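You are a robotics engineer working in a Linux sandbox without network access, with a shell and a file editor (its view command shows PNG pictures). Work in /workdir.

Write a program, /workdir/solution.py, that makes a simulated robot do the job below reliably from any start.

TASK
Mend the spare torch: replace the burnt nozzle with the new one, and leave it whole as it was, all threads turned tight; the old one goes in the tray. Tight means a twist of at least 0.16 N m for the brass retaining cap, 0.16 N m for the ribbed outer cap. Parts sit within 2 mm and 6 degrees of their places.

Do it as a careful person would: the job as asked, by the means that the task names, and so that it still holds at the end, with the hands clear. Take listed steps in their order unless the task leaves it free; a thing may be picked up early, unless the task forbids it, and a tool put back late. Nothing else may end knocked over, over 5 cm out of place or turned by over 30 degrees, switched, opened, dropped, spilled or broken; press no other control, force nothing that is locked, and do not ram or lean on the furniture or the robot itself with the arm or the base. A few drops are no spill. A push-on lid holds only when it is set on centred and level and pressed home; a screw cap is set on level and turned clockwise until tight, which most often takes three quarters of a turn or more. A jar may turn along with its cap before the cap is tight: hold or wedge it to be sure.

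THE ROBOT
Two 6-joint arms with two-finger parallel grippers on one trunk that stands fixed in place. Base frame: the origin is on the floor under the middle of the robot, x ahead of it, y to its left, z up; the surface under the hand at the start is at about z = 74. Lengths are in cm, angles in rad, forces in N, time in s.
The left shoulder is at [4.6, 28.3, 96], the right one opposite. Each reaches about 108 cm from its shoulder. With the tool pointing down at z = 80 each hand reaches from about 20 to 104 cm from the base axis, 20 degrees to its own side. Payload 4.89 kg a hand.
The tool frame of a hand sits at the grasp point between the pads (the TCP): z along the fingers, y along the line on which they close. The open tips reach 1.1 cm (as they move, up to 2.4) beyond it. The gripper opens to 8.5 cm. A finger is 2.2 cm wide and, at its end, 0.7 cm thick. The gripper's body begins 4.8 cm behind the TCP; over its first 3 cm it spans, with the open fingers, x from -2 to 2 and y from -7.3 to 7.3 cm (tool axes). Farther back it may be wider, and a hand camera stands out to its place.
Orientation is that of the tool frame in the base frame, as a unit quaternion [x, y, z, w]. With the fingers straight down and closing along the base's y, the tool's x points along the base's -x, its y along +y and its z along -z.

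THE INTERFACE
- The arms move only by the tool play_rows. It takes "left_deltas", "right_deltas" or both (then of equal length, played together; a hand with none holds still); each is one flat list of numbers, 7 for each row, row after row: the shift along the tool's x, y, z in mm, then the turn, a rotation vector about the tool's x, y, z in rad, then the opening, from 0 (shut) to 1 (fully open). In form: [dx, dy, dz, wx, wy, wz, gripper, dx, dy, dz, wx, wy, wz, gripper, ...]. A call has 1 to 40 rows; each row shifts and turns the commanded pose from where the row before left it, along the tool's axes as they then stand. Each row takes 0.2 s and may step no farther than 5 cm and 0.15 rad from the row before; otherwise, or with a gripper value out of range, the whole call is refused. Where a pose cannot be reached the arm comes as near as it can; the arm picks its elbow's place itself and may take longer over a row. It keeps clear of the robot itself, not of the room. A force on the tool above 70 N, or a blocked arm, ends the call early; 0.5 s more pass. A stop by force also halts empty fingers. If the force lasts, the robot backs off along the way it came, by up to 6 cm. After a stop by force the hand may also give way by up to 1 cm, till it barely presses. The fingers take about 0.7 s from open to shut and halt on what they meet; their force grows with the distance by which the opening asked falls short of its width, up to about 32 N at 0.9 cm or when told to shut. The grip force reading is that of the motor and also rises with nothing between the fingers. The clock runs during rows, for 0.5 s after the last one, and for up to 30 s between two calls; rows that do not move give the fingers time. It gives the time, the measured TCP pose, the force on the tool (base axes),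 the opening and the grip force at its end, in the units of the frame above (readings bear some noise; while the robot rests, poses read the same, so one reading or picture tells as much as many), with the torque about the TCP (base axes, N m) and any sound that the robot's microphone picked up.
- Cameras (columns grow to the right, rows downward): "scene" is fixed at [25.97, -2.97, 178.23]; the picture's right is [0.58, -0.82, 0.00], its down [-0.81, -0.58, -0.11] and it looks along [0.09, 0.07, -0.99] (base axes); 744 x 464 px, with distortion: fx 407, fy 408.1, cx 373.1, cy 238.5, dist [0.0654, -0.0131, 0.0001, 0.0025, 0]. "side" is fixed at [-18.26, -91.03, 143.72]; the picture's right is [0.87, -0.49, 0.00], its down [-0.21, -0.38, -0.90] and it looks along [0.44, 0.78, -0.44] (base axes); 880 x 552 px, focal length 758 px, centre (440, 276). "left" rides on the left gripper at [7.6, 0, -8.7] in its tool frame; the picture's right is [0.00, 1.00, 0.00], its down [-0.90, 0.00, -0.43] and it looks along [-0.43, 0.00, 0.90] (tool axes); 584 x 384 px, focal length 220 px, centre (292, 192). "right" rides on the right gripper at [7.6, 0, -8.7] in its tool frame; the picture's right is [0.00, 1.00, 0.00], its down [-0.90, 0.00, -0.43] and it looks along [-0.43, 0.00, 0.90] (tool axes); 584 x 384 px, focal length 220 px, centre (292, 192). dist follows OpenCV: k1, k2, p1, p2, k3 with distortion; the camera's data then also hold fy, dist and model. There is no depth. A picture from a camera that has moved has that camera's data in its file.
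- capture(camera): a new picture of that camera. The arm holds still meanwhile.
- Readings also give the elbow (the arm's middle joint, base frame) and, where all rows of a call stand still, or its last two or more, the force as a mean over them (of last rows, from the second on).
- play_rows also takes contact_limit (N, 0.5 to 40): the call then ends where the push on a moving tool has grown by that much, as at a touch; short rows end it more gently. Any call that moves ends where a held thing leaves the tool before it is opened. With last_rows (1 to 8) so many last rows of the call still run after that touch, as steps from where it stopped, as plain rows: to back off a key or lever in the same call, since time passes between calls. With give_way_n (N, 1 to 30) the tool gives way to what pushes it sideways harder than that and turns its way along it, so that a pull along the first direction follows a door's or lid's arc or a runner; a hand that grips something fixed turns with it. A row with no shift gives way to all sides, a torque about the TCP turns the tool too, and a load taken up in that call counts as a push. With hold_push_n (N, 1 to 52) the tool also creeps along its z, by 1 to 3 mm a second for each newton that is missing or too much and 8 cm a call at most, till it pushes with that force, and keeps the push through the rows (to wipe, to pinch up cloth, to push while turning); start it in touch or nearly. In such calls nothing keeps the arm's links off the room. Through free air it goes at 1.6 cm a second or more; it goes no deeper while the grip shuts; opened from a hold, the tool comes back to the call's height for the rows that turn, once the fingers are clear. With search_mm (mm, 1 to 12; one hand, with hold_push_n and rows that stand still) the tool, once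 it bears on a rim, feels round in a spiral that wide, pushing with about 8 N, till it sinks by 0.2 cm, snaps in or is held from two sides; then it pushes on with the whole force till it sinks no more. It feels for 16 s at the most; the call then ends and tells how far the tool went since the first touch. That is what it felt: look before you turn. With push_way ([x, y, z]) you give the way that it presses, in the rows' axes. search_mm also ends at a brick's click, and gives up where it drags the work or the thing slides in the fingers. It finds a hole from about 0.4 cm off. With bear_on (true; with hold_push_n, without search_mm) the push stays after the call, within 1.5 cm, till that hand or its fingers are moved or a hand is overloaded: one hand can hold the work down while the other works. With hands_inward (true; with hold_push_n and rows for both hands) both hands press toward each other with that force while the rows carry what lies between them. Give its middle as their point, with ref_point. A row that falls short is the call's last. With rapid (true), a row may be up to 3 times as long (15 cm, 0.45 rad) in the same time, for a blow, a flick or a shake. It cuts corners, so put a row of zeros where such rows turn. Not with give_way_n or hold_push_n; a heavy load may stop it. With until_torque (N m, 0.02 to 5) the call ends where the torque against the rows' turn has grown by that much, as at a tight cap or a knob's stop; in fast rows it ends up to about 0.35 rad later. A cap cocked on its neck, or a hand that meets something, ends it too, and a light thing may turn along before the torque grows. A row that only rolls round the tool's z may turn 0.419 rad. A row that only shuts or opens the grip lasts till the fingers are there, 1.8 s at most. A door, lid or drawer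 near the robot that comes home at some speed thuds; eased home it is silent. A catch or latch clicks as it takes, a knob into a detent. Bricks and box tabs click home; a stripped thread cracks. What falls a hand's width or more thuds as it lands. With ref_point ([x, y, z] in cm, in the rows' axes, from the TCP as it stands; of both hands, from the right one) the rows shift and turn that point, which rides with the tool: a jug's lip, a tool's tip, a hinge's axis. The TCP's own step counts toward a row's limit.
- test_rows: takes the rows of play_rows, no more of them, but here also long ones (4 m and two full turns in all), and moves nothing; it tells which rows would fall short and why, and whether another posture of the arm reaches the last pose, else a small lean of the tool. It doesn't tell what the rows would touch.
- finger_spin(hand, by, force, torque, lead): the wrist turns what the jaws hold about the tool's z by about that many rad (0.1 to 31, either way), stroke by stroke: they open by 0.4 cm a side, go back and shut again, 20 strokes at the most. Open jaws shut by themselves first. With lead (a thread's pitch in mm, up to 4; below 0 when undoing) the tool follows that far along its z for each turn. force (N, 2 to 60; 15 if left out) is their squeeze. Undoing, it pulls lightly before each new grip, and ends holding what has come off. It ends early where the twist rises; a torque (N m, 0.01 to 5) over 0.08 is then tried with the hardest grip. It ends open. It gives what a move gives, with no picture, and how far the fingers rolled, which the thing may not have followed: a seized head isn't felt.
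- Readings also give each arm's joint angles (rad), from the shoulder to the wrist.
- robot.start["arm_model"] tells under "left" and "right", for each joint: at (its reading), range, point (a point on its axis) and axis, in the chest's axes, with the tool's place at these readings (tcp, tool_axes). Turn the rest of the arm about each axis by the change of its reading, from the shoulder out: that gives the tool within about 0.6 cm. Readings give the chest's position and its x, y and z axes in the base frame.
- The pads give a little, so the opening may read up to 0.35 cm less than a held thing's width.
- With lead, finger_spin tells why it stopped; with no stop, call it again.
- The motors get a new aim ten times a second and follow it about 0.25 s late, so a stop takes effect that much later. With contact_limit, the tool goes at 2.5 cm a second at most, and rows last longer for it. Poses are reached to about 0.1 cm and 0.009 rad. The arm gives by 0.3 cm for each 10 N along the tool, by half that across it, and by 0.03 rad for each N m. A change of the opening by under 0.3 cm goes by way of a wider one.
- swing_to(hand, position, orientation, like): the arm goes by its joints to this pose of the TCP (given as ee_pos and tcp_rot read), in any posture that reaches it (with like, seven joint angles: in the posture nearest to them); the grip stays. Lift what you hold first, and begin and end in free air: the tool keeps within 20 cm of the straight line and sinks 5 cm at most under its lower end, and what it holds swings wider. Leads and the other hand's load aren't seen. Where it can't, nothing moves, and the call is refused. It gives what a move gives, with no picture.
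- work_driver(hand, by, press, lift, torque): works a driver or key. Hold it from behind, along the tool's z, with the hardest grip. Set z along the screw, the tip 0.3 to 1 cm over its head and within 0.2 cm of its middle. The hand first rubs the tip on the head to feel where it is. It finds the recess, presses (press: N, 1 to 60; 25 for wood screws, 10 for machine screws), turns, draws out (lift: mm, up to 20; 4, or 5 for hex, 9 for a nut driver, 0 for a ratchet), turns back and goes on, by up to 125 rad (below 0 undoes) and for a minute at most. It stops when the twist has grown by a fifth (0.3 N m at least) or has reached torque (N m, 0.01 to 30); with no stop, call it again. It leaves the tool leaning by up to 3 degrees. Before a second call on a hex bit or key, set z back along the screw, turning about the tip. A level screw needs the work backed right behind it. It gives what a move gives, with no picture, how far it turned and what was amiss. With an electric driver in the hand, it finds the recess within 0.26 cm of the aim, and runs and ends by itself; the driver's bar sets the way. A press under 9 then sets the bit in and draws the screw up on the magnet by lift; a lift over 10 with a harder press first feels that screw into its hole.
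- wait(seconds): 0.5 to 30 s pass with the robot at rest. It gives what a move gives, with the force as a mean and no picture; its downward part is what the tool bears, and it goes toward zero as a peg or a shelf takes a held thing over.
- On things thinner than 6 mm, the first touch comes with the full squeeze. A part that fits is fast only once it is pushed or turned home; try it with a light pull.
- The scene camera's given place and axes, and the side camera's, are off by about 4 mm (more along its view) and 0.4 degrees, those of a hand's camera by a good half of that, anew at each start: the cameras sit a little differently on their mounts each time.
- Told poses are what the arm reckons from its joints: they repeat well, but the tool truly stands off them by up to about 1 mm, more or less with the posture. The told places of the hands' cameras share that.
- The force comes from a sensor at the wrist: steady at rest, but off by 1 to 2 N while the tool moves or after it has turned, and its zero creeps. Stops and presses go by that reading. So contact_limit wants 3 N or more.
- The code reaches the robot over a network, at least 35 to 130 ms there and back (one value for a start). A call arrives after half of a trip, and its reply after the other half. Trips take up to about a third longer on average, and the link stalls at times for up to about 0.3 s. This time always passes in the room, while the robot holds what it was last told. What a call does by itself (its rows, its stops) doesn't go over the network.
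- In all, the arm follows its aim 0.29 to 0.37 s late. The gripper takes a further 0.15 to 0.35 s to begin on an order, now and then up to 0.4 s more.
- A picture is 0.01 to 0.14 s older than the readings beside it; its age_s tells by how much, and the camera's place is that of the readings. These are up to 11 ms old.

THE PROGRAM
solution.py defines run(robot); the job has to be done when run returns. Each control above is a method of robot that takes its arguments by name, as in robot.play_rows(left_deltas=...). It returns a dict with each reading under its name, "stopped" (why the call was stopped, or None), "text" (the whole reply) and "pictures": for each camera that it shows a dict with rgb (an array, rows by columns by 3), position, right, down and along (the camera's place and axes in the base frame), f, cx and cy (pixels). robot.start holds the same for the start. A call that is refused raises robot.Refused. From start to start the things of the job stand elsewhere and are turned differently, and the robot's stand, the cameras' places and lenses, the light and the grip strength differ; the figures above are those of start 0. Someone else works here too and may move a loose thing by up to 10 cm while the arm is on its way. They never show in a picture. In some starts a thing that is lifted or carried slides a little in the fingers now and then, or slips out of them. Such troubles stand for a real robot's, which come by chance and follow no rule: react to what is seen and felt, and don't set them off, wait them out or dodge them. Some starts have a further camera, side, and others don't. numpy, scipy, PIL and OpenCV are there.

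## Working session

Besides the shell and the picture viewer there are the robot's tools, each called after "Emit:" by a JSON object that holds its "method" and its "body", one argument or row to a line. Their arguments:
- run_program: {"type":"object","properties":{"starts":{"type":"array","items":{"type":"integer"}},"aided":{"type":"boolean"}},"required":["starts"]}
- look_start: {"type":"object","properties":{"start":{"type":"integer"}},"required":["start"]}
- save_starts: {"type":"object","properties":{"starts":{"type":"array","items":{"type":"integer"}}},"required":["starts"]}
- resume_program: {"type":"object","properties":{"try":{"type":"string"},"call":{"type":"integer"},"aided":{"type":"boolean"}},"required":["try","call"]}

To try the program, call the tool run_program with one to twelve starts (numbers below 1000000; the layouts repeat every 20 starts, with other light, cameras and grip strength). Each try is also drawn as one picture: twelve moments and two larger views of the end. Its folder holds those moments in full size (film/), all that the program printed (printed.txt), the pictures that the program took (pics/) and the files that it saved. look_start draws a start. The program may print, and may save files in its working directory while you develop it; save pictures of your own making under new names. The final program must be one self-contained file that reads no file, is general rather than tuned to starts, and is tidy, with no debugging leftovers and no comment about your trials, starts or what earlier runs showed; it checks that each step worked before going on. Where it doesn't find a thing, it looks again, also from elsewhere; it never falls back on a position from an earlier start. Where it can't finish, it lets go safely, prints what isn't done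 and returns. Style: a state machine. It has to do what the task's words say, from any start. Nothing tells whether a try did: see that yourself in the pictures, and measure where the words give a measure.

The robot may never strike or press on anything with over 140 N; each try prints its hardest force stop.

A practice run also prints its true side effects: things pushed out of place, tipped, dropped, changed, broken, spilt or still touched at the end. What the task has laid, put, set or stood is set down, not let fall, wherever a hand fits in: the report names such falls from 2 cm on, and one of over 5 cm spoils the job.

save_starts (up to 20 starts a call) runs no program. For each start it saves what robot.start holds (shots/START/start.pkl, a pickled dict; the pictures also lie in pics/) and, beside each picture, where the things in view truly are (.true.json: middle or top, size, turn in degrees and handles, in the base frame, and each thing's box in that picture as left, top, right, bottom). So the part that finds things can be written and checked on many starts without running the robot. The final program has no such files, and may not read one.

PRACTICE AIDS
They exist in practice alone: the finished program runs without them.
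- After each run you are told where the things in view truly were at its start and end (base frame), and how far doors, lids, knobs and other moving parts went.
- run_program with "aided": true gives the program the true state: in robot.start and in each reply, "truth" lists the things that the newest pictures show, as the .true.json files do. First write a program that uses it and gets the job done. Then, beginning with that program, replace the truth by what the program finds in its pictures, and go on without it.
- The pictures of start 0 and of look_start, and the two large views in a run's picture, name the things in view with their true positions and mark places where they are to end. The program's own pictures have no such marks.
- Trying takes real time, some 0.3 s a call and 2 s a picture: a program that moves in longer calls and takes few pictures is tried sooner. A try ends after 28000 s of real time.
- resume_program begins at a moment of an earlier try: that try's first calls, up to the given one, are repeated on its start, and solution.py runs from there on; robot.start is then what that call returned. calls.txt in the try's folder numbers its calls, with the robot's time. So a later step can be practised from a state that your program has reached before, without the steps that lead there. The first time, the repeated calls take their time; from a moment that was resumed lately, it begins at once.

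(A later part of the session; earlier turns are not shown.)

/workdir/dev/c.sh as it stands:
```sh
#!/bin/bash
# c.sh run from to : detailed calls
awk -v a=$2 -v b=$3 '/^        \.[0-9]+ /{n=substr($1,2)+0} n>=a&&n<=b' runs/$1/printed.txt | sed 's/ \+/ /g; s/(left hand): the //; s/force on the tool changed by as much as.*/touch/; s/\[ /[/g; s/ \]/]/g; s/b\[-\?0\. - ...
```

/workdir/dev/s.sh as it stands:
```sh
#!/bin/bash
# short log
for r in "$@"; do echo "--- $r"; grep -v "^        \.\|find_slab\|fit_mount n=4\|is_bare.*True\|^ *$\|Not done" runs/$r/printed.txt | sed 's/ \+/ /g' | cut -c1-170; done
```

Emit:
{"method": "run_program", "body": {
  "starts": [4,9,14,0,1,3,5,6,7,8,10,11],
  "aided": true
}}

```text
start 4: the program ran to its end; ended at 633 s after 461 calls; force stops 0; side effects: none; picture: runs/016_start4/film.png
truly, at the start (base frame, cm): new nozzle middle [41.3, 11.0, 76.1], turned 148.0 degrees; torch shield middle [48.0, -10.0, 86.9], turned -90.0 degrees; ribbed outer cap middle [48.0, -10.0, 83.9], turned -90.0 degrees; tip tray top [42.1, -28.6, 74.4], turned -65.0 degrees; nozzle peg board middle [42.3, 11.3, 75.0], turned -86.0 degrees; torch leaflet middle [71.8, -11.4, 87.3], turned -74.0 degrees; tray middle [42.1, -28.6, 75.4], turned -65.0 degrees; black rest button middle [62.4, -58.8, 76.3], turned -90.0 degrees; spare torch head middle [48.0, -10.0, 79.6], turned -90.0 degrees; blue heel post middle [67.8, -58.8, 76.7], turned -90.0 degrees
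truly, at the end (base frame, cm): torch electrode middle [48.0, -10.0, 84.9], turned -90.0 degrees; swirl ring middle [48.0, -10.0, 84.1], turned -90.0 degrees; new nozzle middle [57.4, -27.9, 75.0], turned -67.0 degrees; torch shield middle [39.2, 0.4, 75.1], turned -87.0 degrees; brass retaining cap middle [47.9, 1.6, 76.2], turned -46.0 degrees; ribbed outer cap middle [36.3, -13.6, 77.2], turned -57.0 degrees; burnt nozzle middle [42.1, -28.7, 76.0], turned -102.0 degrees; tip tray top [42.1, -28.6, 74.4], turned -65.0 degrees; tray middle [42.1, -28.6, 75.4], turned -65.0 degrees; spare torch head middle [48.0, -10.0, 79.6], turned -90.0 degrees; torch leaflet middle [71.8, -11.4, 87.3], turned -74.0 degrees; black rest button middle [62.4, -58.8, 76.3], turned -90.0 degrees; blue heel post middle [67.8, -58.8, 76.7], turned -90.0 degrees; brass locating pin middle [62.4, -64.2, 77.0], turned -90.0 degrees; black rest button middle [67.8, -64.2, 76.3], turned -90.0 degrees; red guide post middle [78.6, -58.8, 78.3], turned -90.0 degrees

start 9: the program ran to its end; ended at 573 s after 382 calls; force stops 0; side effects: none; picture: runs/016_start9/film.png
truly, at the start (base frame, cm): new nozzle middle [31.5, 15.2, 75.6], turned -33.0 degrees; torch shield middle [43.0, -5.0, 86.9], turned -90.0 degrees; ribbed outer cap middle [43.0, -5.0, 83.9], turned -90.0 degrees; tip tray top [45.2, -28.9, 74.4], turned -89.0 degrees; torch leaflet middle [64.4, 2.9, 87.3], turned -92.0 degrees; nozzle peg board middle [42.6, 13.1, 75.0], turned -117.0 degrees; tray middle [45.2, -28.9, 75.4], turned -89.0 degrees; black rest button middle [57.4, -53.8, 76.3], turned -90.0 degrees; blue heel post middle [62.8, -53.8, 76.7], turned -90.0 degrees; spare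 torch head middle [43.0, -5.0, 79.6], turned -90.0 degrees
truly, at the end (base frame, cm): new nozzle middle [43.0, -5.1, 85.8], turned -47.0 degrees; torch shield middle [43.0, -5.0, 86.9], turned -84.0 degrees; ribbed outer cap middle [43.0, -5.0, 83.9], turned -46.0 degrees; burnt nozzle middle [45.2, -29.0, 76.0], turned -99.0 degrees; tip tray top [45.2, -28.9, 74.4], turned -89.0 degrees; tray middle [45.2, -28.9, 75.4], turned -89.0 degrees; black rest button middle [57.4, -53.8, 76.3], turned -90.0 degrees; brass locating pin middle [57.4, -59.2, 77.0], turned -90.0 degrees; blue heel post middle [62.8, -53.8, 76.7], turned -90.0 degrees; black rest button middle [62.8, -59.2, 76.3], turned -90.0 degrees; black rest button middle [57.4, -64.6, 76.3], turned -90.0 degrees; post rack middle [65.5, -59.2, 74.9], turned -90.0 degrees; spare torch head middle [43.0, -5.0, 79.6], turned -90.0 degrees; brass locating pin middle [62.8, -64.6, 77.0], turned -90.0 degrees; blue heel post middle [68.2, -59.2, 76.7], turned -90.0 degrees; red guide post middle [73.6, -53.8, 78.3], turned -90.0 degrees

start 14: the program ran to its end; ended at 553 s after 354 calls; force stops 0; side effects: none; picture: runs/016_start14/film.png
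truly, at the start (base frame, cm): new nozzle middle [41.7, 24.3, 76.1], turned -158.0 degrees; torch shield middle [38.0, 0.0, 86.9], turned -90.0 degrees; ribbed outer cap middle [38.0, 0.0, 83.9], turned -90.0 degrees; tip tray top [31.6, -26.2, 74.4], turned -111.0 degrees; torch leaflet middle [61.9, -1.9, 87.3], turned -74.0 degrees; spare torch head middle [38.0, 0.0, 79.6], turned -90.0 degrees; tray middle [31.6, -26.2, 75.4], turned -111.0 degrees; nozzle peg board middle [38.4, 27.2, 75.0], turned -92.0 degrees; black rest button middle [52.4, -48.8, 76.3], turned -90.0 degrees; blue heel post middle [57.8, -48.8, 76.7], turned -90.0 degrees; red guide post middle [68.6, -48.8, 78.3], turned -90.0 degrees
truly, at the end (base frame, cm): new nozzle middle [38.0, 0.0, 85.8], turned -119.0 degrees; torch shield middle [38.0, 0.0, 86.9], turned -86.0 degrees; ribbed outer cap middle [38.0, 0.0, 83.9], turned -37.0 degrees; burnt nozzle middle [31.7, -26.1, 76.0], turned -110.0 degrees; tip tray top [31.6, -26.2, 74.4], turned -111.0 degrees; tray middle [31.6, -26.2, 75.4], turned -111.0 degrees; black rest button middle [52.4, -48.8, 76.3], turned -90.0 degrees; brass locating pin middle [52.4, -54.2, 77.0], turned -90.0 degrees; blue heel post middle [57.8, -48.8, 76.7], turned -90.0 degrees; black rest button middle [52.4, -59.6, 76.3], turned -90.0 degrees; black rest button middle [57.8, -54.2, 76.3], turned -90.0 degrees; brass locating pin middle [57.8, -59.6, 77.0], turned -90.0 degrees; post rack middle [60.5, -54.2, 74.9], turned -90.0 degrees; blue heel post middle [63.2, -54.2, 76.7], turned -90.0 degrees; spare torch head middle [38.0, 0.0, 79.6], turned -90.0 degrees; red guide post middle [68.6, -48.8, 78.3], turned -90.0 degrees

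start 0: the program ran to its end; ended at 606 s after 382 calls; force stops 0; side effects: none; picture: runs/016_start0/film.png
truly, at the start (base frame, cm): new nozzle middle [37.8, 30.8, 75.6], turned -99.0 degrees; torch shield middle [38.0, 0.0, 86.9], turned -90.0 degrees; ribbed outer cap middle [38.0, 0.0, 83.9], turned -90.0 degrees; tip tray top [37.5, -20.9, 74.4], turned -106.0 degrees; torch leaflet middle [65.7, 5.8, 87.3], turned -78.0 degrees; nozzle peg board middle [37.0, 20.6, 75.0], turned -98.0 degrees
truly, at the end (base frame, cm): new nozzle middle [38.0, -0.1, 85.8], turned -142.0 degrees; torch shield middle [38.0, 0.0, 86.9], turned -88.0 degrees; ribbed outer cap middle [38.0, 0.0, 83.9], turned -49.0 degrees; burnt nozzle middle [37.6, -21.1, 76.0], turned -103.0 degrees; tip tray top [37.5, -20.9, 74.4], turned -106.0 degrees; tray middle [37.5, -20.9, 75.4], turned -106.0 degrees; black rest button middle [52.4, -48.8, 76.3], turned -90.0 degrees; brass locating pin middle [52.4, -54.2, 77.0], turned -90.0 degrees; blue heel post middle [57.8, -48.8, 76.7], turned -90.0 degrees; black rest button middle [57.8, -54.2, 76.3], turned -90.0 degrees; spare torch head middle [38.0, 0.0, 79.6], turned -90.0 degrees; black rest button middle [52.4, -59.6, 76.3], turned -90.0 degrees; post rack middle [60.5, -54.2, 74.9], turned -90.0 degrees; brass locating pin middle [57.8, -59.6, 77.0], turned -90.0 degrees; blue heel post middle [63.2, -54.2, 76.7], turned -90.0 degrees; red guide post middle [68.6, -48.8, 78.3], turned -90.0 degrees

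start 1: the program ran to its end; ended at 745 s after 484 calls; force stops 0; side effects: none; picture: runs/016_start1/film.png
truly, at the start (base frame, cm): new nozzle middle [42.2, 13.1, 75.0], turned -146.0 degrees; torch shield middle [43.0, 0.0, 86.9], turned -90.0 degrees; ribbed outer cap middle [43.0, 0.0, 83.9], turned -90.0 degrees; tip tray top [45.5, -26.3, 74.4], turned -109.0 degrees; torch leaflet middle [67.9, -6.6, 87.3], turned -92.0 degrees; tray middle [45.5, -26.3, 75.4], turned -109.0 degrees; black rest button middle [57.4, -48.8, 76.3], turned -90.0 degrees; nozzle peg board middle [43.0, 23.0, 75.0], turned -67.0 degrees; blue heel post middle [62.8, -48.8, 76.7], turned -90.0 degrees
truly, at the end (base frame, cm): new nozzle middle [43.0, -0.1, 85.8], turned 96.0 degrees; torch shield middle [43.0, 0.0, 86.9], turned -82.0 degrees; ribbed outer cap middle [43.0, 0.0, 83.9], turned -44.0 degrees; burnt nozzle middle [45.5, -26.3, 76.0], turned -105.0 degrees; tip tray top [45.5, -26.3, 74.4], turned -109.0 degrees; tray middle [45.5, -26.3, 75.4], turned -109.0 degrees; black rest button middle [57.4, -48.8, 76.3], turned -90.0 degrees; brass locating pin middle [57.4, -54.2, 77.0], turned -90.0 degrees; blue heel post middle [62.8, -48.8, 76.7], turned -90.0 degrees; black rest button middle [62.8, -54.2, 76.3], turned -90.0 degrees; black rest button middle [57.4, -59.6, 76.3], turned -90.0 degrees; post rack middle [65.5, -54.2, 74.9], turned -90.0 degrees; brass locating pin middle [62.8, -59.6, 77.0], turned -90.0 degrees; blue heel post middle [68.2, -54.2, 76.7], turned -90.0 degrees; red guide post middle [73.6, -48.8, 78.3], turned -90.0 degrees; blue heel post middle [68.2, -59.6, 76.7], turned -90.0 degrees

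start 3: the program ran to its end; ended at 647 s after 431 calls; force stops 0; side effects: none; picture: runs/016_start3/film.png
truly, at the start (base frame, cm): new nozzle middle [40.4, 21.7, 75.0], turned -62.0 degrees; torch shield middle [38.0, 5.0, 86.9], turned -90.0 degrees; ribbed outer cap middle [38.0, 5.0, 83.9], turned -90.0 degrees; tip tray top [36.5, -18.2, 74.4], turned -85.0 degrees; torch leaflet middle [64.0, -0.8, 87.3], turned -85.0 degrees; tray middle [36.5, -18.2, 75.4], turned -85.0 degrees; spare torch head middle [38.0, 5.0, 79.6], turned -90.0 degrees; nozzle peg board middle [41.9, 30.1, 75.0], turned -105.0 degrees
truly, at the end (base frame, cm): new nozzle middle [38.0, 5.0, 85.8], turned -17.0 degrees; torch shield middle [38.0, 5.0, 86.9], turned -88.0 degrees; ribbed outer cap middle [38.0, 5.0, 83.9], turned -41.0 degrees; burnt nozzle middle [36.5, -18.2, 76.0], turned -108.0 degrees; tip tray top [36.5, -18.2, 74.4], turned -85.0 degrees; tray middle [36.5, -18.2, 75.4], turned -85.0 degrees; black rest button middle [52.4, -43.8, 76.3], turned -90.0 degrees; brass locating pin middle [52.4, -49.2, 77.0], turned -90.0 degrees; blue heel post middle [57.8, -43.8, 76.7], turned -90.0 degrees; black rest button middle [57.8, -49.2, 76.3], turned -90.0 degrees; black rest button middle [52.4, -54.6, 76.3], turned -90.0 degrees; spare torch head middle [38.0, 5.0, 79.6], turned -90.0 degrees; post rack middle [60.5, -49.2, 74.9], turned -90.0 degrees; brass locating pin middle [57.8, -54.6, 77.0], turned -90.0 degrees; blue heel post middle [63.2, -49.2, 76.7], turned -90.0 degrees; red guide post middle [68.6, -43.8, 78.3], turned -90.0 degrees

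start 5: the program ran to its end; ended at 573 s after 356 calls; force stops 0; side effects: none; picture: runs/016_start5/film.png
truly, at the start (base frame, cm): new nozzle middle [33.5, 12.6, 75.6], turned -145.0 degrees; torch shield middle [43.0, 0.0, 86.9], turned -90.0 degrees; ribbed outer cap middle [43.0, 0.0, 83.9], turned -90.0 degrees; tip tray top [36.2, -21.0, 74.4], turned -108.0 degrees; red guide post middle [73.6, -48.8, 78.3], turned -90.0 degrees; blue heel post middle [62.8, -48.8, 76.7], turned -90.0 degrees; torch leaflet middle [62.8, 1.1, 87.3], turned -93.0 degrees; black rest button middle [57.4, -48.8, 76.3], turned -90.0 degrees; blue heel post middle [68.2, -54.2, 76.7], turned -90.0 degrees; black rest button middle [62.8, -54.2, 76.3], turned -90.0 degrees; brass locating pin middle [57.4, -54.2, 77.0], turned -90.0 degrees; post rack middle [65.5, -54.2, 74.9], turned -90.0 degrees; red guide post middle [73.6, -59.6, 78.3], turned -90.0 degrees; nozzle peg board middle [42.0, 21.1, 75.0], turned -92.0 degrees; blue heel post middle [68.2, -59.6, 76.7], turned -90.0 degrees; brass locating pin middle [62.8, -59.6, 77.0], turned -90.0 degrees
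truly, at the end (base frame, cm): new nozzle middle [43.0, 0.0, 85.8], turned -152.0 degrees; torch shield middle [42.9, 0.0, 86.9], turned -170.0 degrees; ribbed outer cap middle [43.0, 0.0, 83.9], turned -46.0 degrees; burnt nozzle middle [36.2, -21.0, 76.0], turned -109.0 degrees; tip tray top [36.2, -21.0, 74.4], turned -108.0 degrees; tray middle [36.2, -21.0, 75.4], turned -108.0 degrees; black rest button middle [57.4, -48.8, 76.3], turned -90.0 degrees; brass locating pin middle [57.4, -54.2, 77.0], turned -90.0 degrees; spare torch head middle [43.0, 0.0, 79.6], turned -90.0 degrees; blue heel post middle [62.8, -48.8, 76.7], turned -90.0 degrees; black rest button middle [57.4, -59.6, 76.3], turned -90.0 degrees; black rest button middle [62.8, -54.2, 76.3], turned -90.0 degrees

start 6: the program ran to its end; ended at 711 s after 463 calls; force stops 0; side effects: none; picture: runs/016_start6/film.png
truly, at the start (base frame, cm): new nozzle middle [27.9, 18.9, 75.0], turned -114.0 degrees; torch shield middle [38.0, -5.0, 86.9], turned -90.0 degrees; ribbed outer cap middle [38.0, -5.0, 83.9], turned -90.0 degrees; tip tray top [37.8, -31.1, 74.4], turned -94.0 degrees; black rest button middle [52.4, -53.8, 76.3], turned -90.0 degrees; blue heel post middle [57.8, -53.8, 76.7], turned -90.0 degrees; red guide post middle [68.6, -53.8, 78.3], turned -90.0 degrees; tray middle [37.8, -31.1, 75.4], turned -94.0 degrees; brass locating pin middle [52.4, -59.2, 77.0], turned -90.0 degrees; black rest button middle [57.8, -59.2, 76.3], turned -90.0 degrees; torch leaflet middle [63.6, -8.4, 87.3], turned -80.0 degrees; blue heel post middle [63.2, -59.2, 76.7], turned -90.0 degrees; spare torch head middle [38.0, -5.0, 79.6], turned -90.0 degrees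; post rack middle [60.5, -59.2, 74.9], turned -90.0 degrees; nozzle peg board middle [37.2, 14.3, 75.0], turned -104.0 degrees; black rest button middle [52.4, -64.6, 76.3], turned -90.0 degrees
truly, at the end (base frame, cm): new nozzle middle [38.0, -5.0, 85.8], turned 78.0 degrees; torch shield middle [38.0, -5.0, 86.9], turned -89.0 degrees; ribbed outer cap middle [38.0, -5.0, 83.9], turned -55.0 degrees; burnt nozzle middle [37.9, -31.2, 76.0], turned -103.0 degrees; tip tray top [37.8, -31.1, 74.4], turned -94.0 degrees; tray middle [37.8, -31.1, 75.4], turned -94.0 degrees; black rest button middle [52.4, -53.8, 76.3], turned -90.0 degrees; brass locating pin middle [52.4, -59.2, 77.0], turned -90.0 degrees; blue heel post middle [57.8, -53.8, 76.7], turned -90.0 degrees; black rest button middle [52.4, -64.6, 76.3], turned -90.0 degrees; black rest button middle [57.8, -59.2, 76.3], turned -90.0 degrees; brass locating pin middle [57.8, -64.6, 77.0], turned -90.0 degrees; post rack middle [60.5, -59.2, 74.9], turned -90.0 degrees; blue heel post middle [63.2, -59.2, 76.7], turned -90.0 degrees; red guide post middle [68.6, -53.8, 78.3], turned -90.0 degrees; blue heel post middle [63.2, -64.6, 76.7], turned -90.0 degrees

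start 7: the program ran to its end; ended at 526 s after 359 calls; force stops 0; side effects: none; picture: runs/016_start7/film.png
truly, at the start (base frame, cm): new nozzle middle [36.1, 31.5, 75.6], turned -147.0 degrees; torch shield middle [38.0, 0.0, 86.9], turned -90.0 degrees; ribbed outer cap middle [38.0, 0.0, 83.9], turned -90.0 degrees; tip tray top [43.1, -21.1, 74.4], turned -78.0 degrees; torch leaflet middle [66.5, -8.8, 87.3], turned -84.0 degrees; tray middle [43.1, -21.1, 75.4], turned -78.0 degrees; spare torch head middle [38.0, 0.0, 79.6], turned -90.0 degrees; black rest button middle [52.4, -48.8, 76.3], turned -90.0 degrees; blue heel post middle [57.8, -48.8, 76.7], turned -90.0 degrees
truly, at the end (base frame, cm): new nozzle middle [38.0, 0.0, 85.8], turned 169.0 degrees; torch shield middle [38.0, 0.0, 86.9], turned -89.0 degrees; ribbed outer cap middle [38.0, 0.0, 83.9], turned -49.0 degrees; burnt nozzle middle [43.1, -21.2, 76.0], turned -100.0 degrees; tip tray top [43.1, -21.1, 74.4], turned -78.0 degrees; tray middle [43.1, -21.1, 75.4], turned -78.0 degrees; black rest button middle [52.4, -48.8, 76.3], turned -90.0 degrees; blue heel post middle [57.8, -48.8, 76.7], turned -90.0 degrees; brass locating pin middle [52.4, -54.2, 77.0], turned -90.0 degrees; black rest button middle [57.8, -54.2, 76.3], turned -90.0 degrees; black rest button middle [52.4, -59.6, 76.3], turned -90.0 degrees; post rack middle [60.5, -54.2, 74.9], turned -90.0 degrees; blue heel post middle [63.2, -54.2, 76.7], turned -90.0 degrees; red guide post middle [68.6, -48.8, 78.3], turned -90.0 degrees; torch leaflet middle [66.5, -8.8, 87.3], turned -84.0 degrees; brass locating pin middle [57.8, -59.6, 77.0], turned -90.0 degrees

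start 8: the program ran to its end; ended at 573 s after 352 calls; force stops 0; side effects: none; picture: runs/016_start8/film.png
truly, at the start (base frame, cm): new nozzle middle [46.0, 29.8, 75.6], turned 94.0 degrees; torch shield middle [43.0, 0.0, 86.9], turned -90.0 degrees; ribbed outer cap middle [43.0, 0.0, 83.9], turned -90.0 degrees; tip tray top [39.1, -25.7, 74.4], turned -114.0 degrees; torch leaflet middle [68.5, -2.3, 87.3], turned -91.0 degrees; spare torch head middle [43.0, 0.0, 79.6], turned -90.0 degrees; tray middle [39.1, -25.7, 75.4], turned -114.0 degrees; nozzle peg board middle [45.1, 16.0, 75.0], turned -120.0 degrees
truly, at the end (base frame, cm): new nozzle middle [43.0, -0.1, 85.8], turned 59.0 degrees; torch shield middle [43.0, 0.0, 86.9], turned -88.0 degrees; ribbed outer cap middle [43.0, 0.0, 83.9], turned -42.0 degrees; burnt nozzle middle [39.1, -25.7, 76.0], turned -108.0 degrees; tip tray top [39.1, -25.7, 74.4], turned -114.0 degrees; tray middle [39.1, -25.7, 75.4], turned -114.0 degrees; black rest button middle [57.4, -48.8, 76.3], turned -90.0 degrees; brass locating pin middle [57.4, -54.2, 77.0], turned -90.0 degrees; blue heel post middle [62.8, -48.8, 76.7], turned -90.0 degrees; black rest button middle [57.4, -59.6, 76.3], turned -90.0 degrees; black rest button middle [62.8, -54.2, 76.3], turned -90.0 degrees; brass locating pin middle [62.8, -59.6, 77.0], turned -90.0 degrees; post rack middle [65.5, -54.2, 74.9], turned -90.0 degrees; blue heel post middle [68.2, -54.2, 76.7], turned -90.0 degrees; spare torch head middle [43.0, 0.0, 79.6], turned -90.0 degrees; red guide post middle [73.6, -48.8, 78.3], turned -90.0 degrees

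start 10: the program ran to its end; ended at 602 s after 403 calls; force stops 0; side effects: none; picture: runs/016_start10/film.png
truly, at the start (base frame, cm): new nozzle middle [48.3, 5.1, 75.6], turned 155.0 degrees; torch shield middle [48.0, -5.0, 86.9], turned -90.0 degrees; ribbed outer cap middle [48.0, -5.0, 83.9], turned -90.0 degrees; tip tray top [43.8, -29.6, 74.4], turned -74.0 degrees; nozzle peg board middle [44.5, 14.3, 75.0], turned -103.0 degrees; black rest button middle [62.4, -53.8, 76.3], turned -90.0 degrees; torch leaflet middle [70.6, -4.5, 87.3], turned -83.0 degrees; blue heel post middle [67.8, -53.8, 76.7], turned -90.0 degrees; spare torch head middle [48.0, -5.0, 79.6], turned -90.0 degrees; tray middle [43.8, -29.6, 75.4], turned -74.0 degrees; brass locating pin middle [62.4, -59.2, 77.0], turned -90.0 degrees; red guide post middle [78.6, -53.8, 78.3], turned -90.0 degrees; black rest button middle [67.8, -59.2, 76.3], turned -90.0 degrees; blue heel post middle [73.2, -59.2, 76.7], turned -90.0 degrees; post rack middle [70.5, -59.2, 74.9], turned -90.0 degrees; black rest button middle [62.4, -64.6, 76.3], turned -90.0 degrees
truly, at the end (base frame, cm): new nozzle middle [47.8, -5.1, 85.8], turned -169.0 degrees; torch shield middle [47.9, -5.0, 86.9], turned -89.0 degrees; ribbed outer cap middle [47.9, -5.0, 83.9], turned -50.0 degrees; burnt nozzle middle [43.9, -29.6, 76.0], turned -99.0 degrees; tip tray top [43.8, -29.6, 74.4], turned -74.0 degrees; tray middle [43.8, -29.6, 75.4], turned -74.0 degrees; black rest button middle [62.4, -53.8, 76.3], turned -90.0 degrees; brass locating pin middle [62.4, -59.2, 77.0], turned -90.0 degrees; blue heel post middle [67.8, -53.8, 76.7], turned -90.0 degrees; black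 rest button middle [62.4, -64.6, 76.3], turned -90.0 degrees; black rest button middle [67.8, -59.2, 76.3], turned -90.0 degrees; spare torch head middle [47.9, -5.0, 79.6], turned -86.0 degrees; post rack middle [70.5, -59.2, 74.9], turned -90.0 degrees; brass locating pin middle [67.8, -64.6, 77.0], turned -90.0 degrees; blue heel post middle [73.2, -59.2, 76.7], turned -90.0 degrees

start 11: the program ran to its end; ended at 591 s after 382 calls; force stops 0; side effects: none; picture: runs/016_start11/film.png
truly, at the start (base frame, cm): new nozzle middle [42.8, 29.8, 75.6], turned -126.0 degrees; torch shield middle [48.0, 0.0, 86.9], turned -90.0 degrees; ribbed outer cap middle [48.0, 0.0, 83.9], turned -90.0 degrees; tip tray top [44.7, -23.9, 74.4], turned -98.0 degrees; nozzle peg board middle [43.2, 19.1, 75.0], turned -93.0 degrees; spare torch head middle [48.0, 0.0, 79.6], turned -90.0 degrees; tray middle [44.7, -23.9, 75.4], turned -98.0 degrees; torch leaflet middle [76.1, 1.5, 87.3], turned -75.0 degrees
truly, at the end (base frame, cm): new nozzle middle [48.0, -0.1, 85.8], turned -167.0 degrees; torch shield middle [48.0, 0.0, 86.9], turned -77.0 degrees; ribbed outer cap middle [48.0, 0.0, 83.9], turned -58.0 degrees; burnt nozzle middle [44.7, -24.0, 76.0], turned -107.0 degrees; tip tray top [44.7, -23.9, 74.4], turned -98.0 degrees; tray middle [44.7, -23.9, 75.4], turned -98.0 degrees; black rest button middle [62.4, -48.8, 76.3], turned -90.0 degrees; brass locating pin middle [62.4, -54.2, 77.0], turned -90.0 degrees; blue heel post middle [67.8, -48.8, 76.7], turned -90.0 degrees; black rest button middle [62.4, -59.6, 76.3], turned -90.0 degrees; black rest button middle [67.8, -54.2, 76.3], turned -90.0 degrees; post rack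 middle [70.5, -54.2, 74.9], turned -90.0 degrees; brass locating pin middle [67.8, -59.6, 77.0], turned -90.0 degrees; spare torch head middle [48.0, 0.0, 79.6], turned -90.0 degrees; blue heel post middle [73.2, -54.2, 76.7], turned -90.0 degrees; red guide post middle [78.6, -48.8, 78.3], turned -90.0 degrees
```

```bash
cd /workdir; cat > dev/a.sh <<'E'
#!/bin/bash
# anomalies only
for r in "$@"; do echo "--- $r: $(grep '^==' runs/$r/printed.txt | awk '{printf "%s ", $2}' | sed 's/survey measure_torch //; s/take_off put_aside/T/g; s/find pick_up put_on settle/S/g; s/find pick_up put_on tighten/C/g; s/take_off put_in_tray find/B/')"; grep "^The\|^A move\|^Stopped\|^Could\|CRASH\|!! moved\|Error\|look_again None" runs/$r/printed.txt | grep -v "has its new" | sed 's/ \+/ /g; s/turns and a twist of//' | cut -c1-150; echo "   tips $(grep feel_tip runs/$r/printed.txt | awk '{printf "%s ", $4}')"; done
E
chmod +x dev/a.sh; dev/a.sh $(cd runs; ls -d 016*)
```

```text
--- 016_start0: find T T T B S find pick_up find C S C find 
 !! moved brass retaining cap [47.5, 10.9, 76.2] -> [41.7, 11.5, 76.2] tilt 0
 look_again None shift None | true [41.7 11.5 76.2] t0
The brass retaining cap took 3.01  0.32 N m.
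 !! moved ribbed outer cap [38.0, -0.1, 84.7] -> [38.0, 0.0, 84.3] tilt 0
The ribbed outer cap took 2.99  0.29 N m.
   tips -0.14 0.00 0.02 
--- 016_start1: find stand_up find stand_up find T T T B S find pick_up recover find stand_up find pick_up recover C S C find 
 !! moved new nozzle [47.3, 12.8, 76.0] -> [48.8, 13.7, 75.6] tilt 0
The brass retaining cap is not in the fingers as it should be.
 !! moved brass retaining cap [48.4, 13.2, 76.8] -> [46.9, 13.4, 76.2] tilt 0
The brass retaining cap is not in the fingers as it should be.
 !! moved brass retaining cap [43.0, -0.1, 85.2] -> [43.0, 0.0, 84.5] tilt 0
The brass retaining cap took 2.98  0.25 N m.
 !! moved ribbed outer cap [43.0, -0.1, 84.8] -> [43.0, 0.0, 84.3] tilt 0
The ribbed outer cap took 2.98  0.27 N m.
   tips -0.22 -0.02 -0.00 
--- 016_start10: find T T take_off take_off take_off T B S C S C find 
The brass retaining cap took 3.04  0.30 N m.
The ribbed outer cap took 3.00  0.28 N m.
   tips -0.21 -0.01 0.01 
--- 016_start11: find T T take_off take_off T B S C S C find 
The brass retaining cap took 2.98  0.26 N m.
The ribbed outer cap took 3.03  0.31 N m.
   tips -0.19 -0.04 -0.01 
--- 016_start14: find T T T B S C S C find 
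 !! moved brass retaining cap [38.1, 0.1, 85.1] -> [38.0, 0.0, 84.6] tilt 0
The brass retaining cap took 2.98  0.27 N m.
 !! moved torch shield [38.1, 0.0, 87.3] -> [38.0, 0.0, 86.9] tilt 0
The ribbed outer cap took 2.98  0.28 N m.
   tips -0.11 -0.02 -0.01 
--- 016_start3: find stand_up find stand_up find T T T B find pick_up recover S C S C find 
 !! moved new nozzle [38.1, 18.0, 75.9] -> [38.4, 18.1, 75.6] tilt 0
The new nozzle is not in the fingers as it should be.
The brass retaining cap took 2.98  0.28 N m.
 !! moved torch shield [38.1, 5.0, 87.3] -> [38.0, 5.0, 86.9] tilt 0
The ribbed outer cap took 2.98  0.28 N m.
   tips 0.06 -0.01 0.01 
--- 016_start4: find stand_up find T T T B find pick_up recover find pick_up recover find stand_up find stand_up find stand_up find stand_up find stand_up find stand_up find stand_up find stand_up find 
 !! moved new nozzle [36.2, -6.3, 75.9] -> [35.7, -5.6, 75.6] tilt 0
The new nozzle is not in the fingers as it should be.
The new nozzle is not in the fingers as it should be.
 !! moved new nozzle [33.9, -8.7, 75.0] -> [34.1, -8.4, 75.0] tilt 105
 !! moved new nozzle [57.4, -28.1, 75.1] -> [57.1, -28.1, 75.0] tilt 110
 !! moved new nozzle [57.1, -28.1, 75.0] -> [57.6, -28.1, 75.1] tilt 102
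 !! moved new nozzle [58.2, -27.5, 75.1] -> [57.8, -27.5, 75.0] tilt 110
 !! moved new nozzle [57.8, -27.5, 75.0] -> [58.3, -27.5, 75.1] tilt 101
 !! moved new nozzle [57.7, -27.8, 75.1] -> [57.4, -27.9, 75.0] tilt 110
 !! moved new nozzle [57.4, -27.9, 75.0] -> [57.9, -27.8, 75.0] tilt 103
 !! moved new nozzle [58.1, -27.3, 75.1] -> [57.8, -27.3, 75.0] tilt 110
 !! moved new nozzle [57.8, -27.3, 75.0] -> [58.3, -27.3, 75.0] tilt 102
 !! moved new nozzle [57.4, -27.9, 75.0] -> [57.8, -27.8, 75.0] tilt 104
 !! moved new nozzle [57.7, -27.9, 75.1] -> [57.4, -27.9, 75.0] tilt 110
 !! moved new nozzle [57.4, -27.9, 75.0] -> [57.9, -27.9, 75.0] tilt 103
 !! moved new nozzle [57.9, -27.5, 75.0] -> [58.3, -27.5, 75.0] tilt 103
Stopped: no headway in STAND_UP.
   tips -0.14 
--- 016_start5: find T T T B S C S C find 
The brass retaining cap took 2.98  0.30 N m.
 !! moved ribbed outer cap [43.1, -0.1, 84.8] -> [43.0, 0.0, 84.3] tilt 0
The ribbed outer cap took 2.99  0.27 N m.
   tips 0.03 -0.02 -0.01 
--- 016_start6: find stand_up find stand_up recover find stand_up find stand_up find T T T B S C S C find 
The new nozzle is not in the fingers as it should be.
 !! moved new nozzle [32.0, -11.4, 75.0] -> [31.8, -11.0, 75.0] tilt 110
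 !! moved new nozzle [31.6, -17.1, 76.0] -> [33.2, -17.1, 75.6] tilt 0
The brass retaining cap took 2.99  0.30 N m.
 !! moved ribbed outer cap [38.1, -5.0, 84.7] -> [38.0, -5.0, 84.3] tilt 0
The ribbed outer cap took 2.99  0.31 N m.
   tips -0.12 -0.01 -0.00 
--- 016_start7: find T T T B S C S C find 
The brass retaining cap took 3.02  0.32 N m.
The ribbed outer cap took 3.01  0.32 N m.
   tips -0.07 -0.02 -0.01 
--- 016_start8: find T T T B S C S C find 
 !! moved brass retaining cap [42.9, -0.1, 85.2] -> [43.0, 0.0, 84.6] tilt 0
The brass retaining cap took 2.98  0.27 N m.
 !! moved torch shield [43.0, -0.1, 87.3] -> [43.0, 0.0, 86.9] tilt 0
 !! moved ribbed outer cap [43.0, -0.1, 84.8] -> [43.0, 0.0, 84.3] tilt 0
The ribbed outer cap took 2.98  0.29 N m.
   tips -0.08 -0.03 -0.01 
--- 016_start9: find T T T B S C find pick_up recover S C find 
 !! moved brass retaining cap [43.0, -5.1, 85.2] -> [43.0, -5.0, 84.6] tilt 0
The brass retaining cap took 2.99  0.29 N m.
The torch shield is not in the fingers as it should be.
 !! moved torch shield [43.0, -5.1, 87.3] -> [43.0, -5.0, 86.9] tilt 0
The ribbed outer cap took 2.98  0.28 N m.
   tips -0.27 -0.01 -0.01 
```

```bash
cd /workdir && dev/s.sh 016_start4 | sed -n '22,62p'; dev/s.sh 016_start10 016_start11 | grep "take_off \[brass\|put_aside \[brass"
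```

```text
== put_aside [brass retaining cap] t=246.6 call 162
 look_again [47.91 1.58 76.22] tilt 0 head 0 match 0.91 shift [-0.09 -0.02 0. ] | true [47.9 1.6 76.2] t0
== take_off [burnt nozzle] t=255.2 call 171
== put_in_tray [burnt nozzle] t=271.6 call 183
== find [burnt nozzle] t=283.5 call 192
 fit_part burnt nozzle: [ 42.13 -28.88 76.07] tilt 0 head 0 match 0.79 | true [ 42.1 -28.7 76. ] t0
 fit_part new nozzle: [ 42.16 -28.89 75.57] tilt 0 head 0 match 0.05 | true [35.7 -5.6 75.6] t0
== find [new nozzle] t=291.3 call 200
 fit_part new nozzle: [35.69 -5.75 75.57] tilt 0 head 0 match 0.94 | true [35.7 -5.6 75.6] t0
 fit_part torch shield: [35.34 -6.08 75.13] tilt 132 head -150 match 0.58 | true [39.2 0.4 75.1] t0
== pick_up [new nozzle] t=298.7 call 206
 look_again [35.7 -5.76 75.57] tilt 0 head 0 match 0.94 shift [ 0. -0.01 0. ] | true [35.7 -5.6 75.6] t0
The new nozzle is not in the fingers as it should be.
== recover [new nozzle] t=311.9 call 215
== find [new nozzle] t=315.9 call 218
 fit_part new nozzle: [35.56 -5.72 75.57] tilt 0 head 0 match 0.94 | true [35.6 -5.6 75.6] t0
 fit_part torch shield: [35.63 -5.82 75.12] tilt 0 head 0 match 0.55 | true [39.2 0.4 75.1] t0
== pick_up [new nozzle] t=332.0 call 233
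 look_again [35.58 -5.69 75.57] tilt 0 head 0 match 0.94 shift [0.02 0.03 0. ] | true [35.6 -5.6 75.6] t0
The new nozzle is not in the fingers as it should be.
== recover [new nozzle] t=345.6 call 242
== find [new nozzle] t=349.4 call 245
 fit_part new nozzle: [33.9 -8.83 74.94] tilt 110 head -118 match 0.93 | true [33.9 -8.7 75. ] t110
 fit_part torch shield: [34.17 -8.68 75.12] tilt 0 head 0 match 0.67 | true [39.2 0.4 75.1] t0
== stand_up [new nozzle] t=365.4 call 260
 look_again [33.9 -8.82 74.94] tilt 110 head -118 match 0.94 shift [0. 0.01 0. ] | true [33.9 -8.7 75. ] t110
 !! moved new nozzle [33.9, -8.7, 75.0] -> [34.1, -8.4, 75.0] tilt 105
 !! moved new nozzle [57.4, -28.1, 75.1] -> [57.1, -28.1, 75.0] tilt 110
== find [new nozzle] t=393.7 call 278
 fit_part new nozzle: [ 57.11 -28.19 74.94] tilt 110 head -177 match 0.92 | true [ 57.1 -28.1 75. ] t110
 fit_part torch shield: [ 57.43 -28.19 75.12] tilt 0 head 0 match 0.68 | true [39.2 0.4 75.1] t0
== stand_up [new nozzle] t=399.5 call 285
 look_again [ 57.11 -28.21 74.94] tilt 110 head -177 match 0.95 shift [ 0. -0.02 0. ] | true [ 57.1 -28.1 75. ] t110
 !! moved new nozzle [57.1, -28.1, 75.0] -> [57.6, -28.1, 75.1] tilt 102
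 !! moved new nozzle [58.2, -27.5, 75.1] -> [57.8, -27.5, 75.0] tilt 110
== find [new nozzle] t=426.5 call 303
 fit_part new nozzle: [ 57.77 -27.6 74.94] tilt 110 head -177 match 0.93 | true [ 57.8 -27.5 75. ] t110
 fit_part torch shield: [ 58.1 -27.57 75.12] tilt 0 head 0 match 0.67 | true [39.2 0.4 75.1] t0
== stand_up [new nozzle] t=432.4 call 310
 look_again [ 57.79 -27.62 74.94] tilt 110 head -177 match 0.96 shift [ 0.01 -0.02 0. ] | true [ 57.8 -27.5 75. ] t110
 !! moved new nozzle [57.8, -27.5, 75.0] -> [58.3, -27.5, 75.1] tilt 101
== take_off [brass retaining cap] t=149.6 call 108
== take_off [brass retaining cap] t=202.7 call 135
== take_off [brass retaining cap] t=224.1 call 148
== take_off [brass retaining cap] t=248.4 call 161
== put_aside [brass retaining cap] t=273.9 call 175
== take_off [brass retaining cap] t=155.2 call 107
== take_off [brass retaining cap] t=209.9 call 133
== take_off [brass retaining cap] t=231.1 call 146
== put_aside [brass retaining cap] t=257.4 call 160
```

```bash
cd /workdir && dev/c.sh 016_start10 116 174 150 | grep -v "{'con': 6.0}\|op 5\.[23]" ; echo; dev/c.sh 016_start11 115 158 150 | grep -v "{'con': 6.0}\|op 5\.[23]"
```

```text
 .118 t165.2 n1 p[48.07 -5. 84.33] b[-0. -0.01] q7 -2.80 op 3.88 F[0.1 3.4 -0.2] Mz 0.02 part [48. -5. 84.1] t0 
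 .119 t169.1 n14 {'unt': 0.7} p[48.07 -5.06 84.45] q7 2.79 op 3.84 F[-3.9 0. -1.9] Mz 0.23 part [48. -5. 84.2] t0 inhand [-0.12 0.02 -0.08] 
 .122 t175.8 n1 p[48.09 -5.01 84.48] b[-0. -0.01] q7 -2.80 op 3.96 F[0.5 2.7 0.3] Mz 0.0 part [48. -5. 84.2] t0 
 .123 t179.3 n14 {'unt': 0.7} p[48.07 -5.02 84.6] q7 2.80 op 3.96 F[-3.4 -0.1 -1.3] Mz 0.25 part [48. -5. 84.4] t0 inhand [-0.06 0.05 -0.15] 
 .127 t186.6 n1 p[48.15 -5. 84.6] q7 -2.80 op 4.0 F[-0.6 -1.1 -0.1] Mz 0.0 part [48. -5. 84.4] t0 
 .128 t190.1 n14 {'unt': 0.7} p[48.1 -5.09 84.76] q7 2.81 op 4.0 F[-5.1 -4.1 -1.7] Mz 0.2 part [48. -5. 84.5] t0 inhand [-0.09 0.03 -0.08] 
 .131 t196.6 n1 p[48.12 -4.97 84.74] q7 -2.80 op 3.88 F[0.1 0.1 -0.2] Mz -0.01 part [48. -5. 84.5] t0 
 .132 t199.0 n9 {'unt': 0.7} p[47.96 -5. 84.8] q7 0.76 op 3.88 F[-7.7 1.5 0.9] Mz 0.13 part [48. -5. 84.6] t0 inhand [-0.03 -0.01 -0.14] 
 .133 t200.4 n7 {'con': 5.0} p[47.99 -5.02 85.] q7 0.77 op 3.88 F[-2.5 1.2 -1.2] Mz -0.01 part [48.1 -5. 84.8] t0 inhand [-0.1 0. -0.14] STOP row 4 to
 .134 t201.5 n2 p[47.99 -4.98 84.79] b[0. 0.01] q7 0.75 op 3.88 F[-3.6 1.3 -1.] Mz 0.02 part [48. -5. 84.6] t0 inhand [0. -0.02 -0.15] 
== take_off [brass retaining cap] t=202.7 call 135
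 find_slab torch n=1 [48.11 -5.08 76.32 0.] 0.96
 .144 t216.6 n1 p[48.1 -5. 84.69] q7 -2.80 op 3.96 F[0.6 1.5 -0.3] Mz 0.0 part [48. -5. 84.6] t1 
 .145 t219.7 n12 {'unt': 0.7} p[48.01 -5.03 84.74] q7 1.84 op 3.96 F[-7.5 -3.1 -1.4] Mz 0.19 part [48.1 -5. 84.6] t0 inhand [-0.08 -0.07 -0.18] 
 .146 t221.4 n7 {'con': 5.0} p[48.1 -5.06 85.32] q7 1.84 op 3.96 F[-1.4 0.7 3.3] Mz 0.01 part [48.1 -5. 85.2] t0 inhand [-0.08 0.02 -0.2] STOP row 6 t
 .147 t222.5 n2 p[47.99 -5.06 84.67] b[0.01 -0.] q7 1.84 op 3.96 F[-3.8 0.7 3.6] Mz 0.01 part [48. -5. 84.5] t0 inhand [-0.08 0.01 -0.15] 
== take_off [brass retaining cap] t=224.1 call 148
 find_slab torch n=1 [48.09 -5.09 76.32 0.] 0.96
 .157 t240.0 n1 p[48.14 -5.01 84.65] q7 -2.80 op 3.96 F[0.5 2.6 1.2] Mz 0.01 part [48. -5. 84.6] t0 
 .158 t244.3 n12 {'unt': 0.7} p[47.89 -4.97 84.75] b[0.01 -0.] q7 1.84 op 3.88 F[-8.9 5.9 -2.1] Mz -0.14 part [47.9 -5. 84.6] t0 inhand [0.06 -0.02 -0
 .159 t245.5 n7 {'con': 5.0} p[47.92 -5. 84.75] b[0.01 -0.] q7 1.84 op 3.88 F[-1.9 1.4 0.6] Mz 0.0 part [47.9 -5.1 84.6] t0 inhand [0.14 -0.02 -0.13] 
 .160 t246.6 n2 p[47.92 -5. 84.75] b[0.01 -0.] q7 1.84 op 3.88 F[-3. 1.8 0.5] Mz -0.01 part [47.9 -5.1 84.6] t0 inhand [0.14 -0.02 -0.13] 
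== take_off [brass retaining cap] t=248.4 call 161
 find_slab torch n=1 [47.96 -5.13 76.32 0.07] 0.95
 .170 t264.1 n1 p[47.94 -5.06 84.72] b[0.01 -0.] q7 -2.80 op 3.92 F[0.7 4.3 1.1] Mz 0.0 part [47.8 -5.1 84.6] t0 
 .171 t267.2 n12 {'unt': 0.7} p[47.91 -5.11 84.77] b[0.01 0.] q7 1.84 op 3.92 F[-6.4 0.3 -3.1] Mz 0.2 part [47.9 -5. 84.6] t1 inhand [-0.13 0.05 -0.18
 .172 t269.2 n7 {'con': 5.0} p[47.94 -5.12 85.84] b[0.01 0.] q7 1.84 op 3.92 F[-0.3 -0.3 -1.2] Mz -0.01 part [48. -5.1 85.7] t1 inhand [-0.07 -0.05 -0
 .173 t271.1 n6 p[47.93 -5.12 90.16] q7 1.84 op 3.92 F[-0.6 -0.1 -1.1] Mz -0.02 part [48. -5.1 90.] t0 inhand [-0.07 -0.06 -0.19] 
 .174 t272.3 n3 p[47.94 -5.16 93.97] q7 1.84 op 3.92 F[-0.5 -0.9 -1.3] Mz -0.01 part [48. -5.1 93.8] t0 inhand [-0.11 -0.03 -0.18] 

 .117 t171.4 n1 p[47.86 0.03 84.42] q7 -2.80 op 3.92 F[-0.2 -0.7 0.1] Mz -0.01 part [48. 0. 84.1] t0 
 .118 t175.3 n14 {'unt': 0.7} p[47.92 0.05 84.58] q7 2.81 op 3.89 F[1.8 1.1 -0.2] Mz -0.08 part [48. 0. 84.2] t0 inhand [0.08 -0.03 0.01] 
 .121 t182.0 n1 p[47.85 0.01 84.54] q7 -2.79 op 4.0 F[0. 0.8 -0.1] Mz -0.01 part [48. 0. 84.2] t0 
 .122 t185.5 n14 {'unt': 0.7} p[47.9 0.07 84.68] q7 2.80 op 4.0 F[1.6 1.2 0.2] Mz -0.06 part [48. 0. 84.4] t0 inhand [0.11 -0.04 -0.08] 
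 .125 t192.9 n1 p[47.87 0.04 84.67] q7 -2.81 op 3.96 F[-0.6 -0.3 -0.1] Mz 0.01 part [48. 0. 84.4] t0 
 .126 t196.4 n14 {'unt': 0.7} p[47.91 0.09 84.79] q7 2.80 op 3.96 F[2.1 1.4 -0.5] Mz -0.06 part [48. 0. 84.5] t0 inhand [0.13 -0.02 -0.07] 
 .129 t203.3 n1 p[47.86 -0. 84.77] q7 -2.80 op 3.89 F[-0.3 0.1 0.1] Mz 0.0 part [48. 0. 84.5] t0 
 .130 t205.8 n9 {'unt': 0.7} p[48.06 -0.01 84.85] q7 0.75 op 3.89 F[6.9 -1.2 0.3] Mz -0.02 part [48. 0. 84.6] t0 inhand [0.06 0.02 -0.07] 
 .131 t207.1 n7 {'con': 5.0} p[48.03 0.03 85.08] q7 0.74 op 3.89 F[3. -2.4 -1.1] Mz 0.0 part [47.9 0. 84.8] t0 inhand [0.13 -0.01 -0.04] STOP row 4 to
 .132 t208.2 n2 p[48.05 -0. 84.88] q7 0.74 op 3.89 F[4.2 -0.1 -1.7] Mz 0.01 part [48. 0. 84.6] t0 inhand [0.05 0.01 -0.04] 
== take_off [brass retaining cap] t=209.9 call 133
 find_slab torch n=1 [47.87 0.02 76.37 -0.] 1.0
 .142 t224.2 n1 p[47.84 -0. 84.79] q7 -2.80 op 3.92 F[-0.5 0.5 -0.9] Mz -0.01 part [48. 0. 84.6] t0 
 .143 t227.3 n12 {'unt': 0.7} p[47.97 0.06 84.87] q7 1.85 op 3.92 F[3.3 -0.6 -0.1] Mz -0.04 part [48. 0. 84.6] t0 inhand [0.02 -0.05 -0.1] 
 .144 t228.7 n7 {'con': 5.0} p[47.93 0.07 85.04] q7 1.85 op 3.92 F[0.6 -0.9 -1.3] Mz 0.01 part [47.9 0. 84.8] t0 inhand [0.05 0.01 -0.13] STOP row 4 t
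 .145 t229.8 n2 p[47.99 0.05 84.9] q7 1.84 op 3.92 F[3. 2.4 -0.2] Mz 0.0 part [48. 0. 84.6] t0 inhand [0.02 -0.02 -0.07] 
== take_off [brass retaining cap] t=231.1 call 146
 find_slab torch n=1 [47.87 0. 76.37 -0.] 1.0
 .155 t247.2 n1 p[47.88 0.04 84.73] q7 -2.79 op 3.96 F[-0.4 -0.4 0.] Mz 0.0 part [48. 0. 84.6] t0 
 .156 t250.4 n12 {'unt': 0.7} p[47.99 0.05 84.81] q7 1.85 op 3.96 F[3.8 -3.9 -0.3] Mz -0.04 part [48. 0. 84.6] t0 inhand [0.05 -0.02 -0.1] 
 .157 t252.5 n7 {'con': 5.0} p[47.92 0.01 85.81] q7 1.84 op 3.96 F[-0.2 0.1 -1.] Mz -0.01 part [47.9 0. 85.6] t0 inhand [0.02 0.02 -0.1] 
 .158 t254.4 n6 p[47.85 0.04 90.28] q7 1.84 op 3.96 F[-0.2 0.9 -1.7] Mz -0.01 part [47.8 0. 90.1] t0 inhand [0.06 0.04 -0.13] 
```

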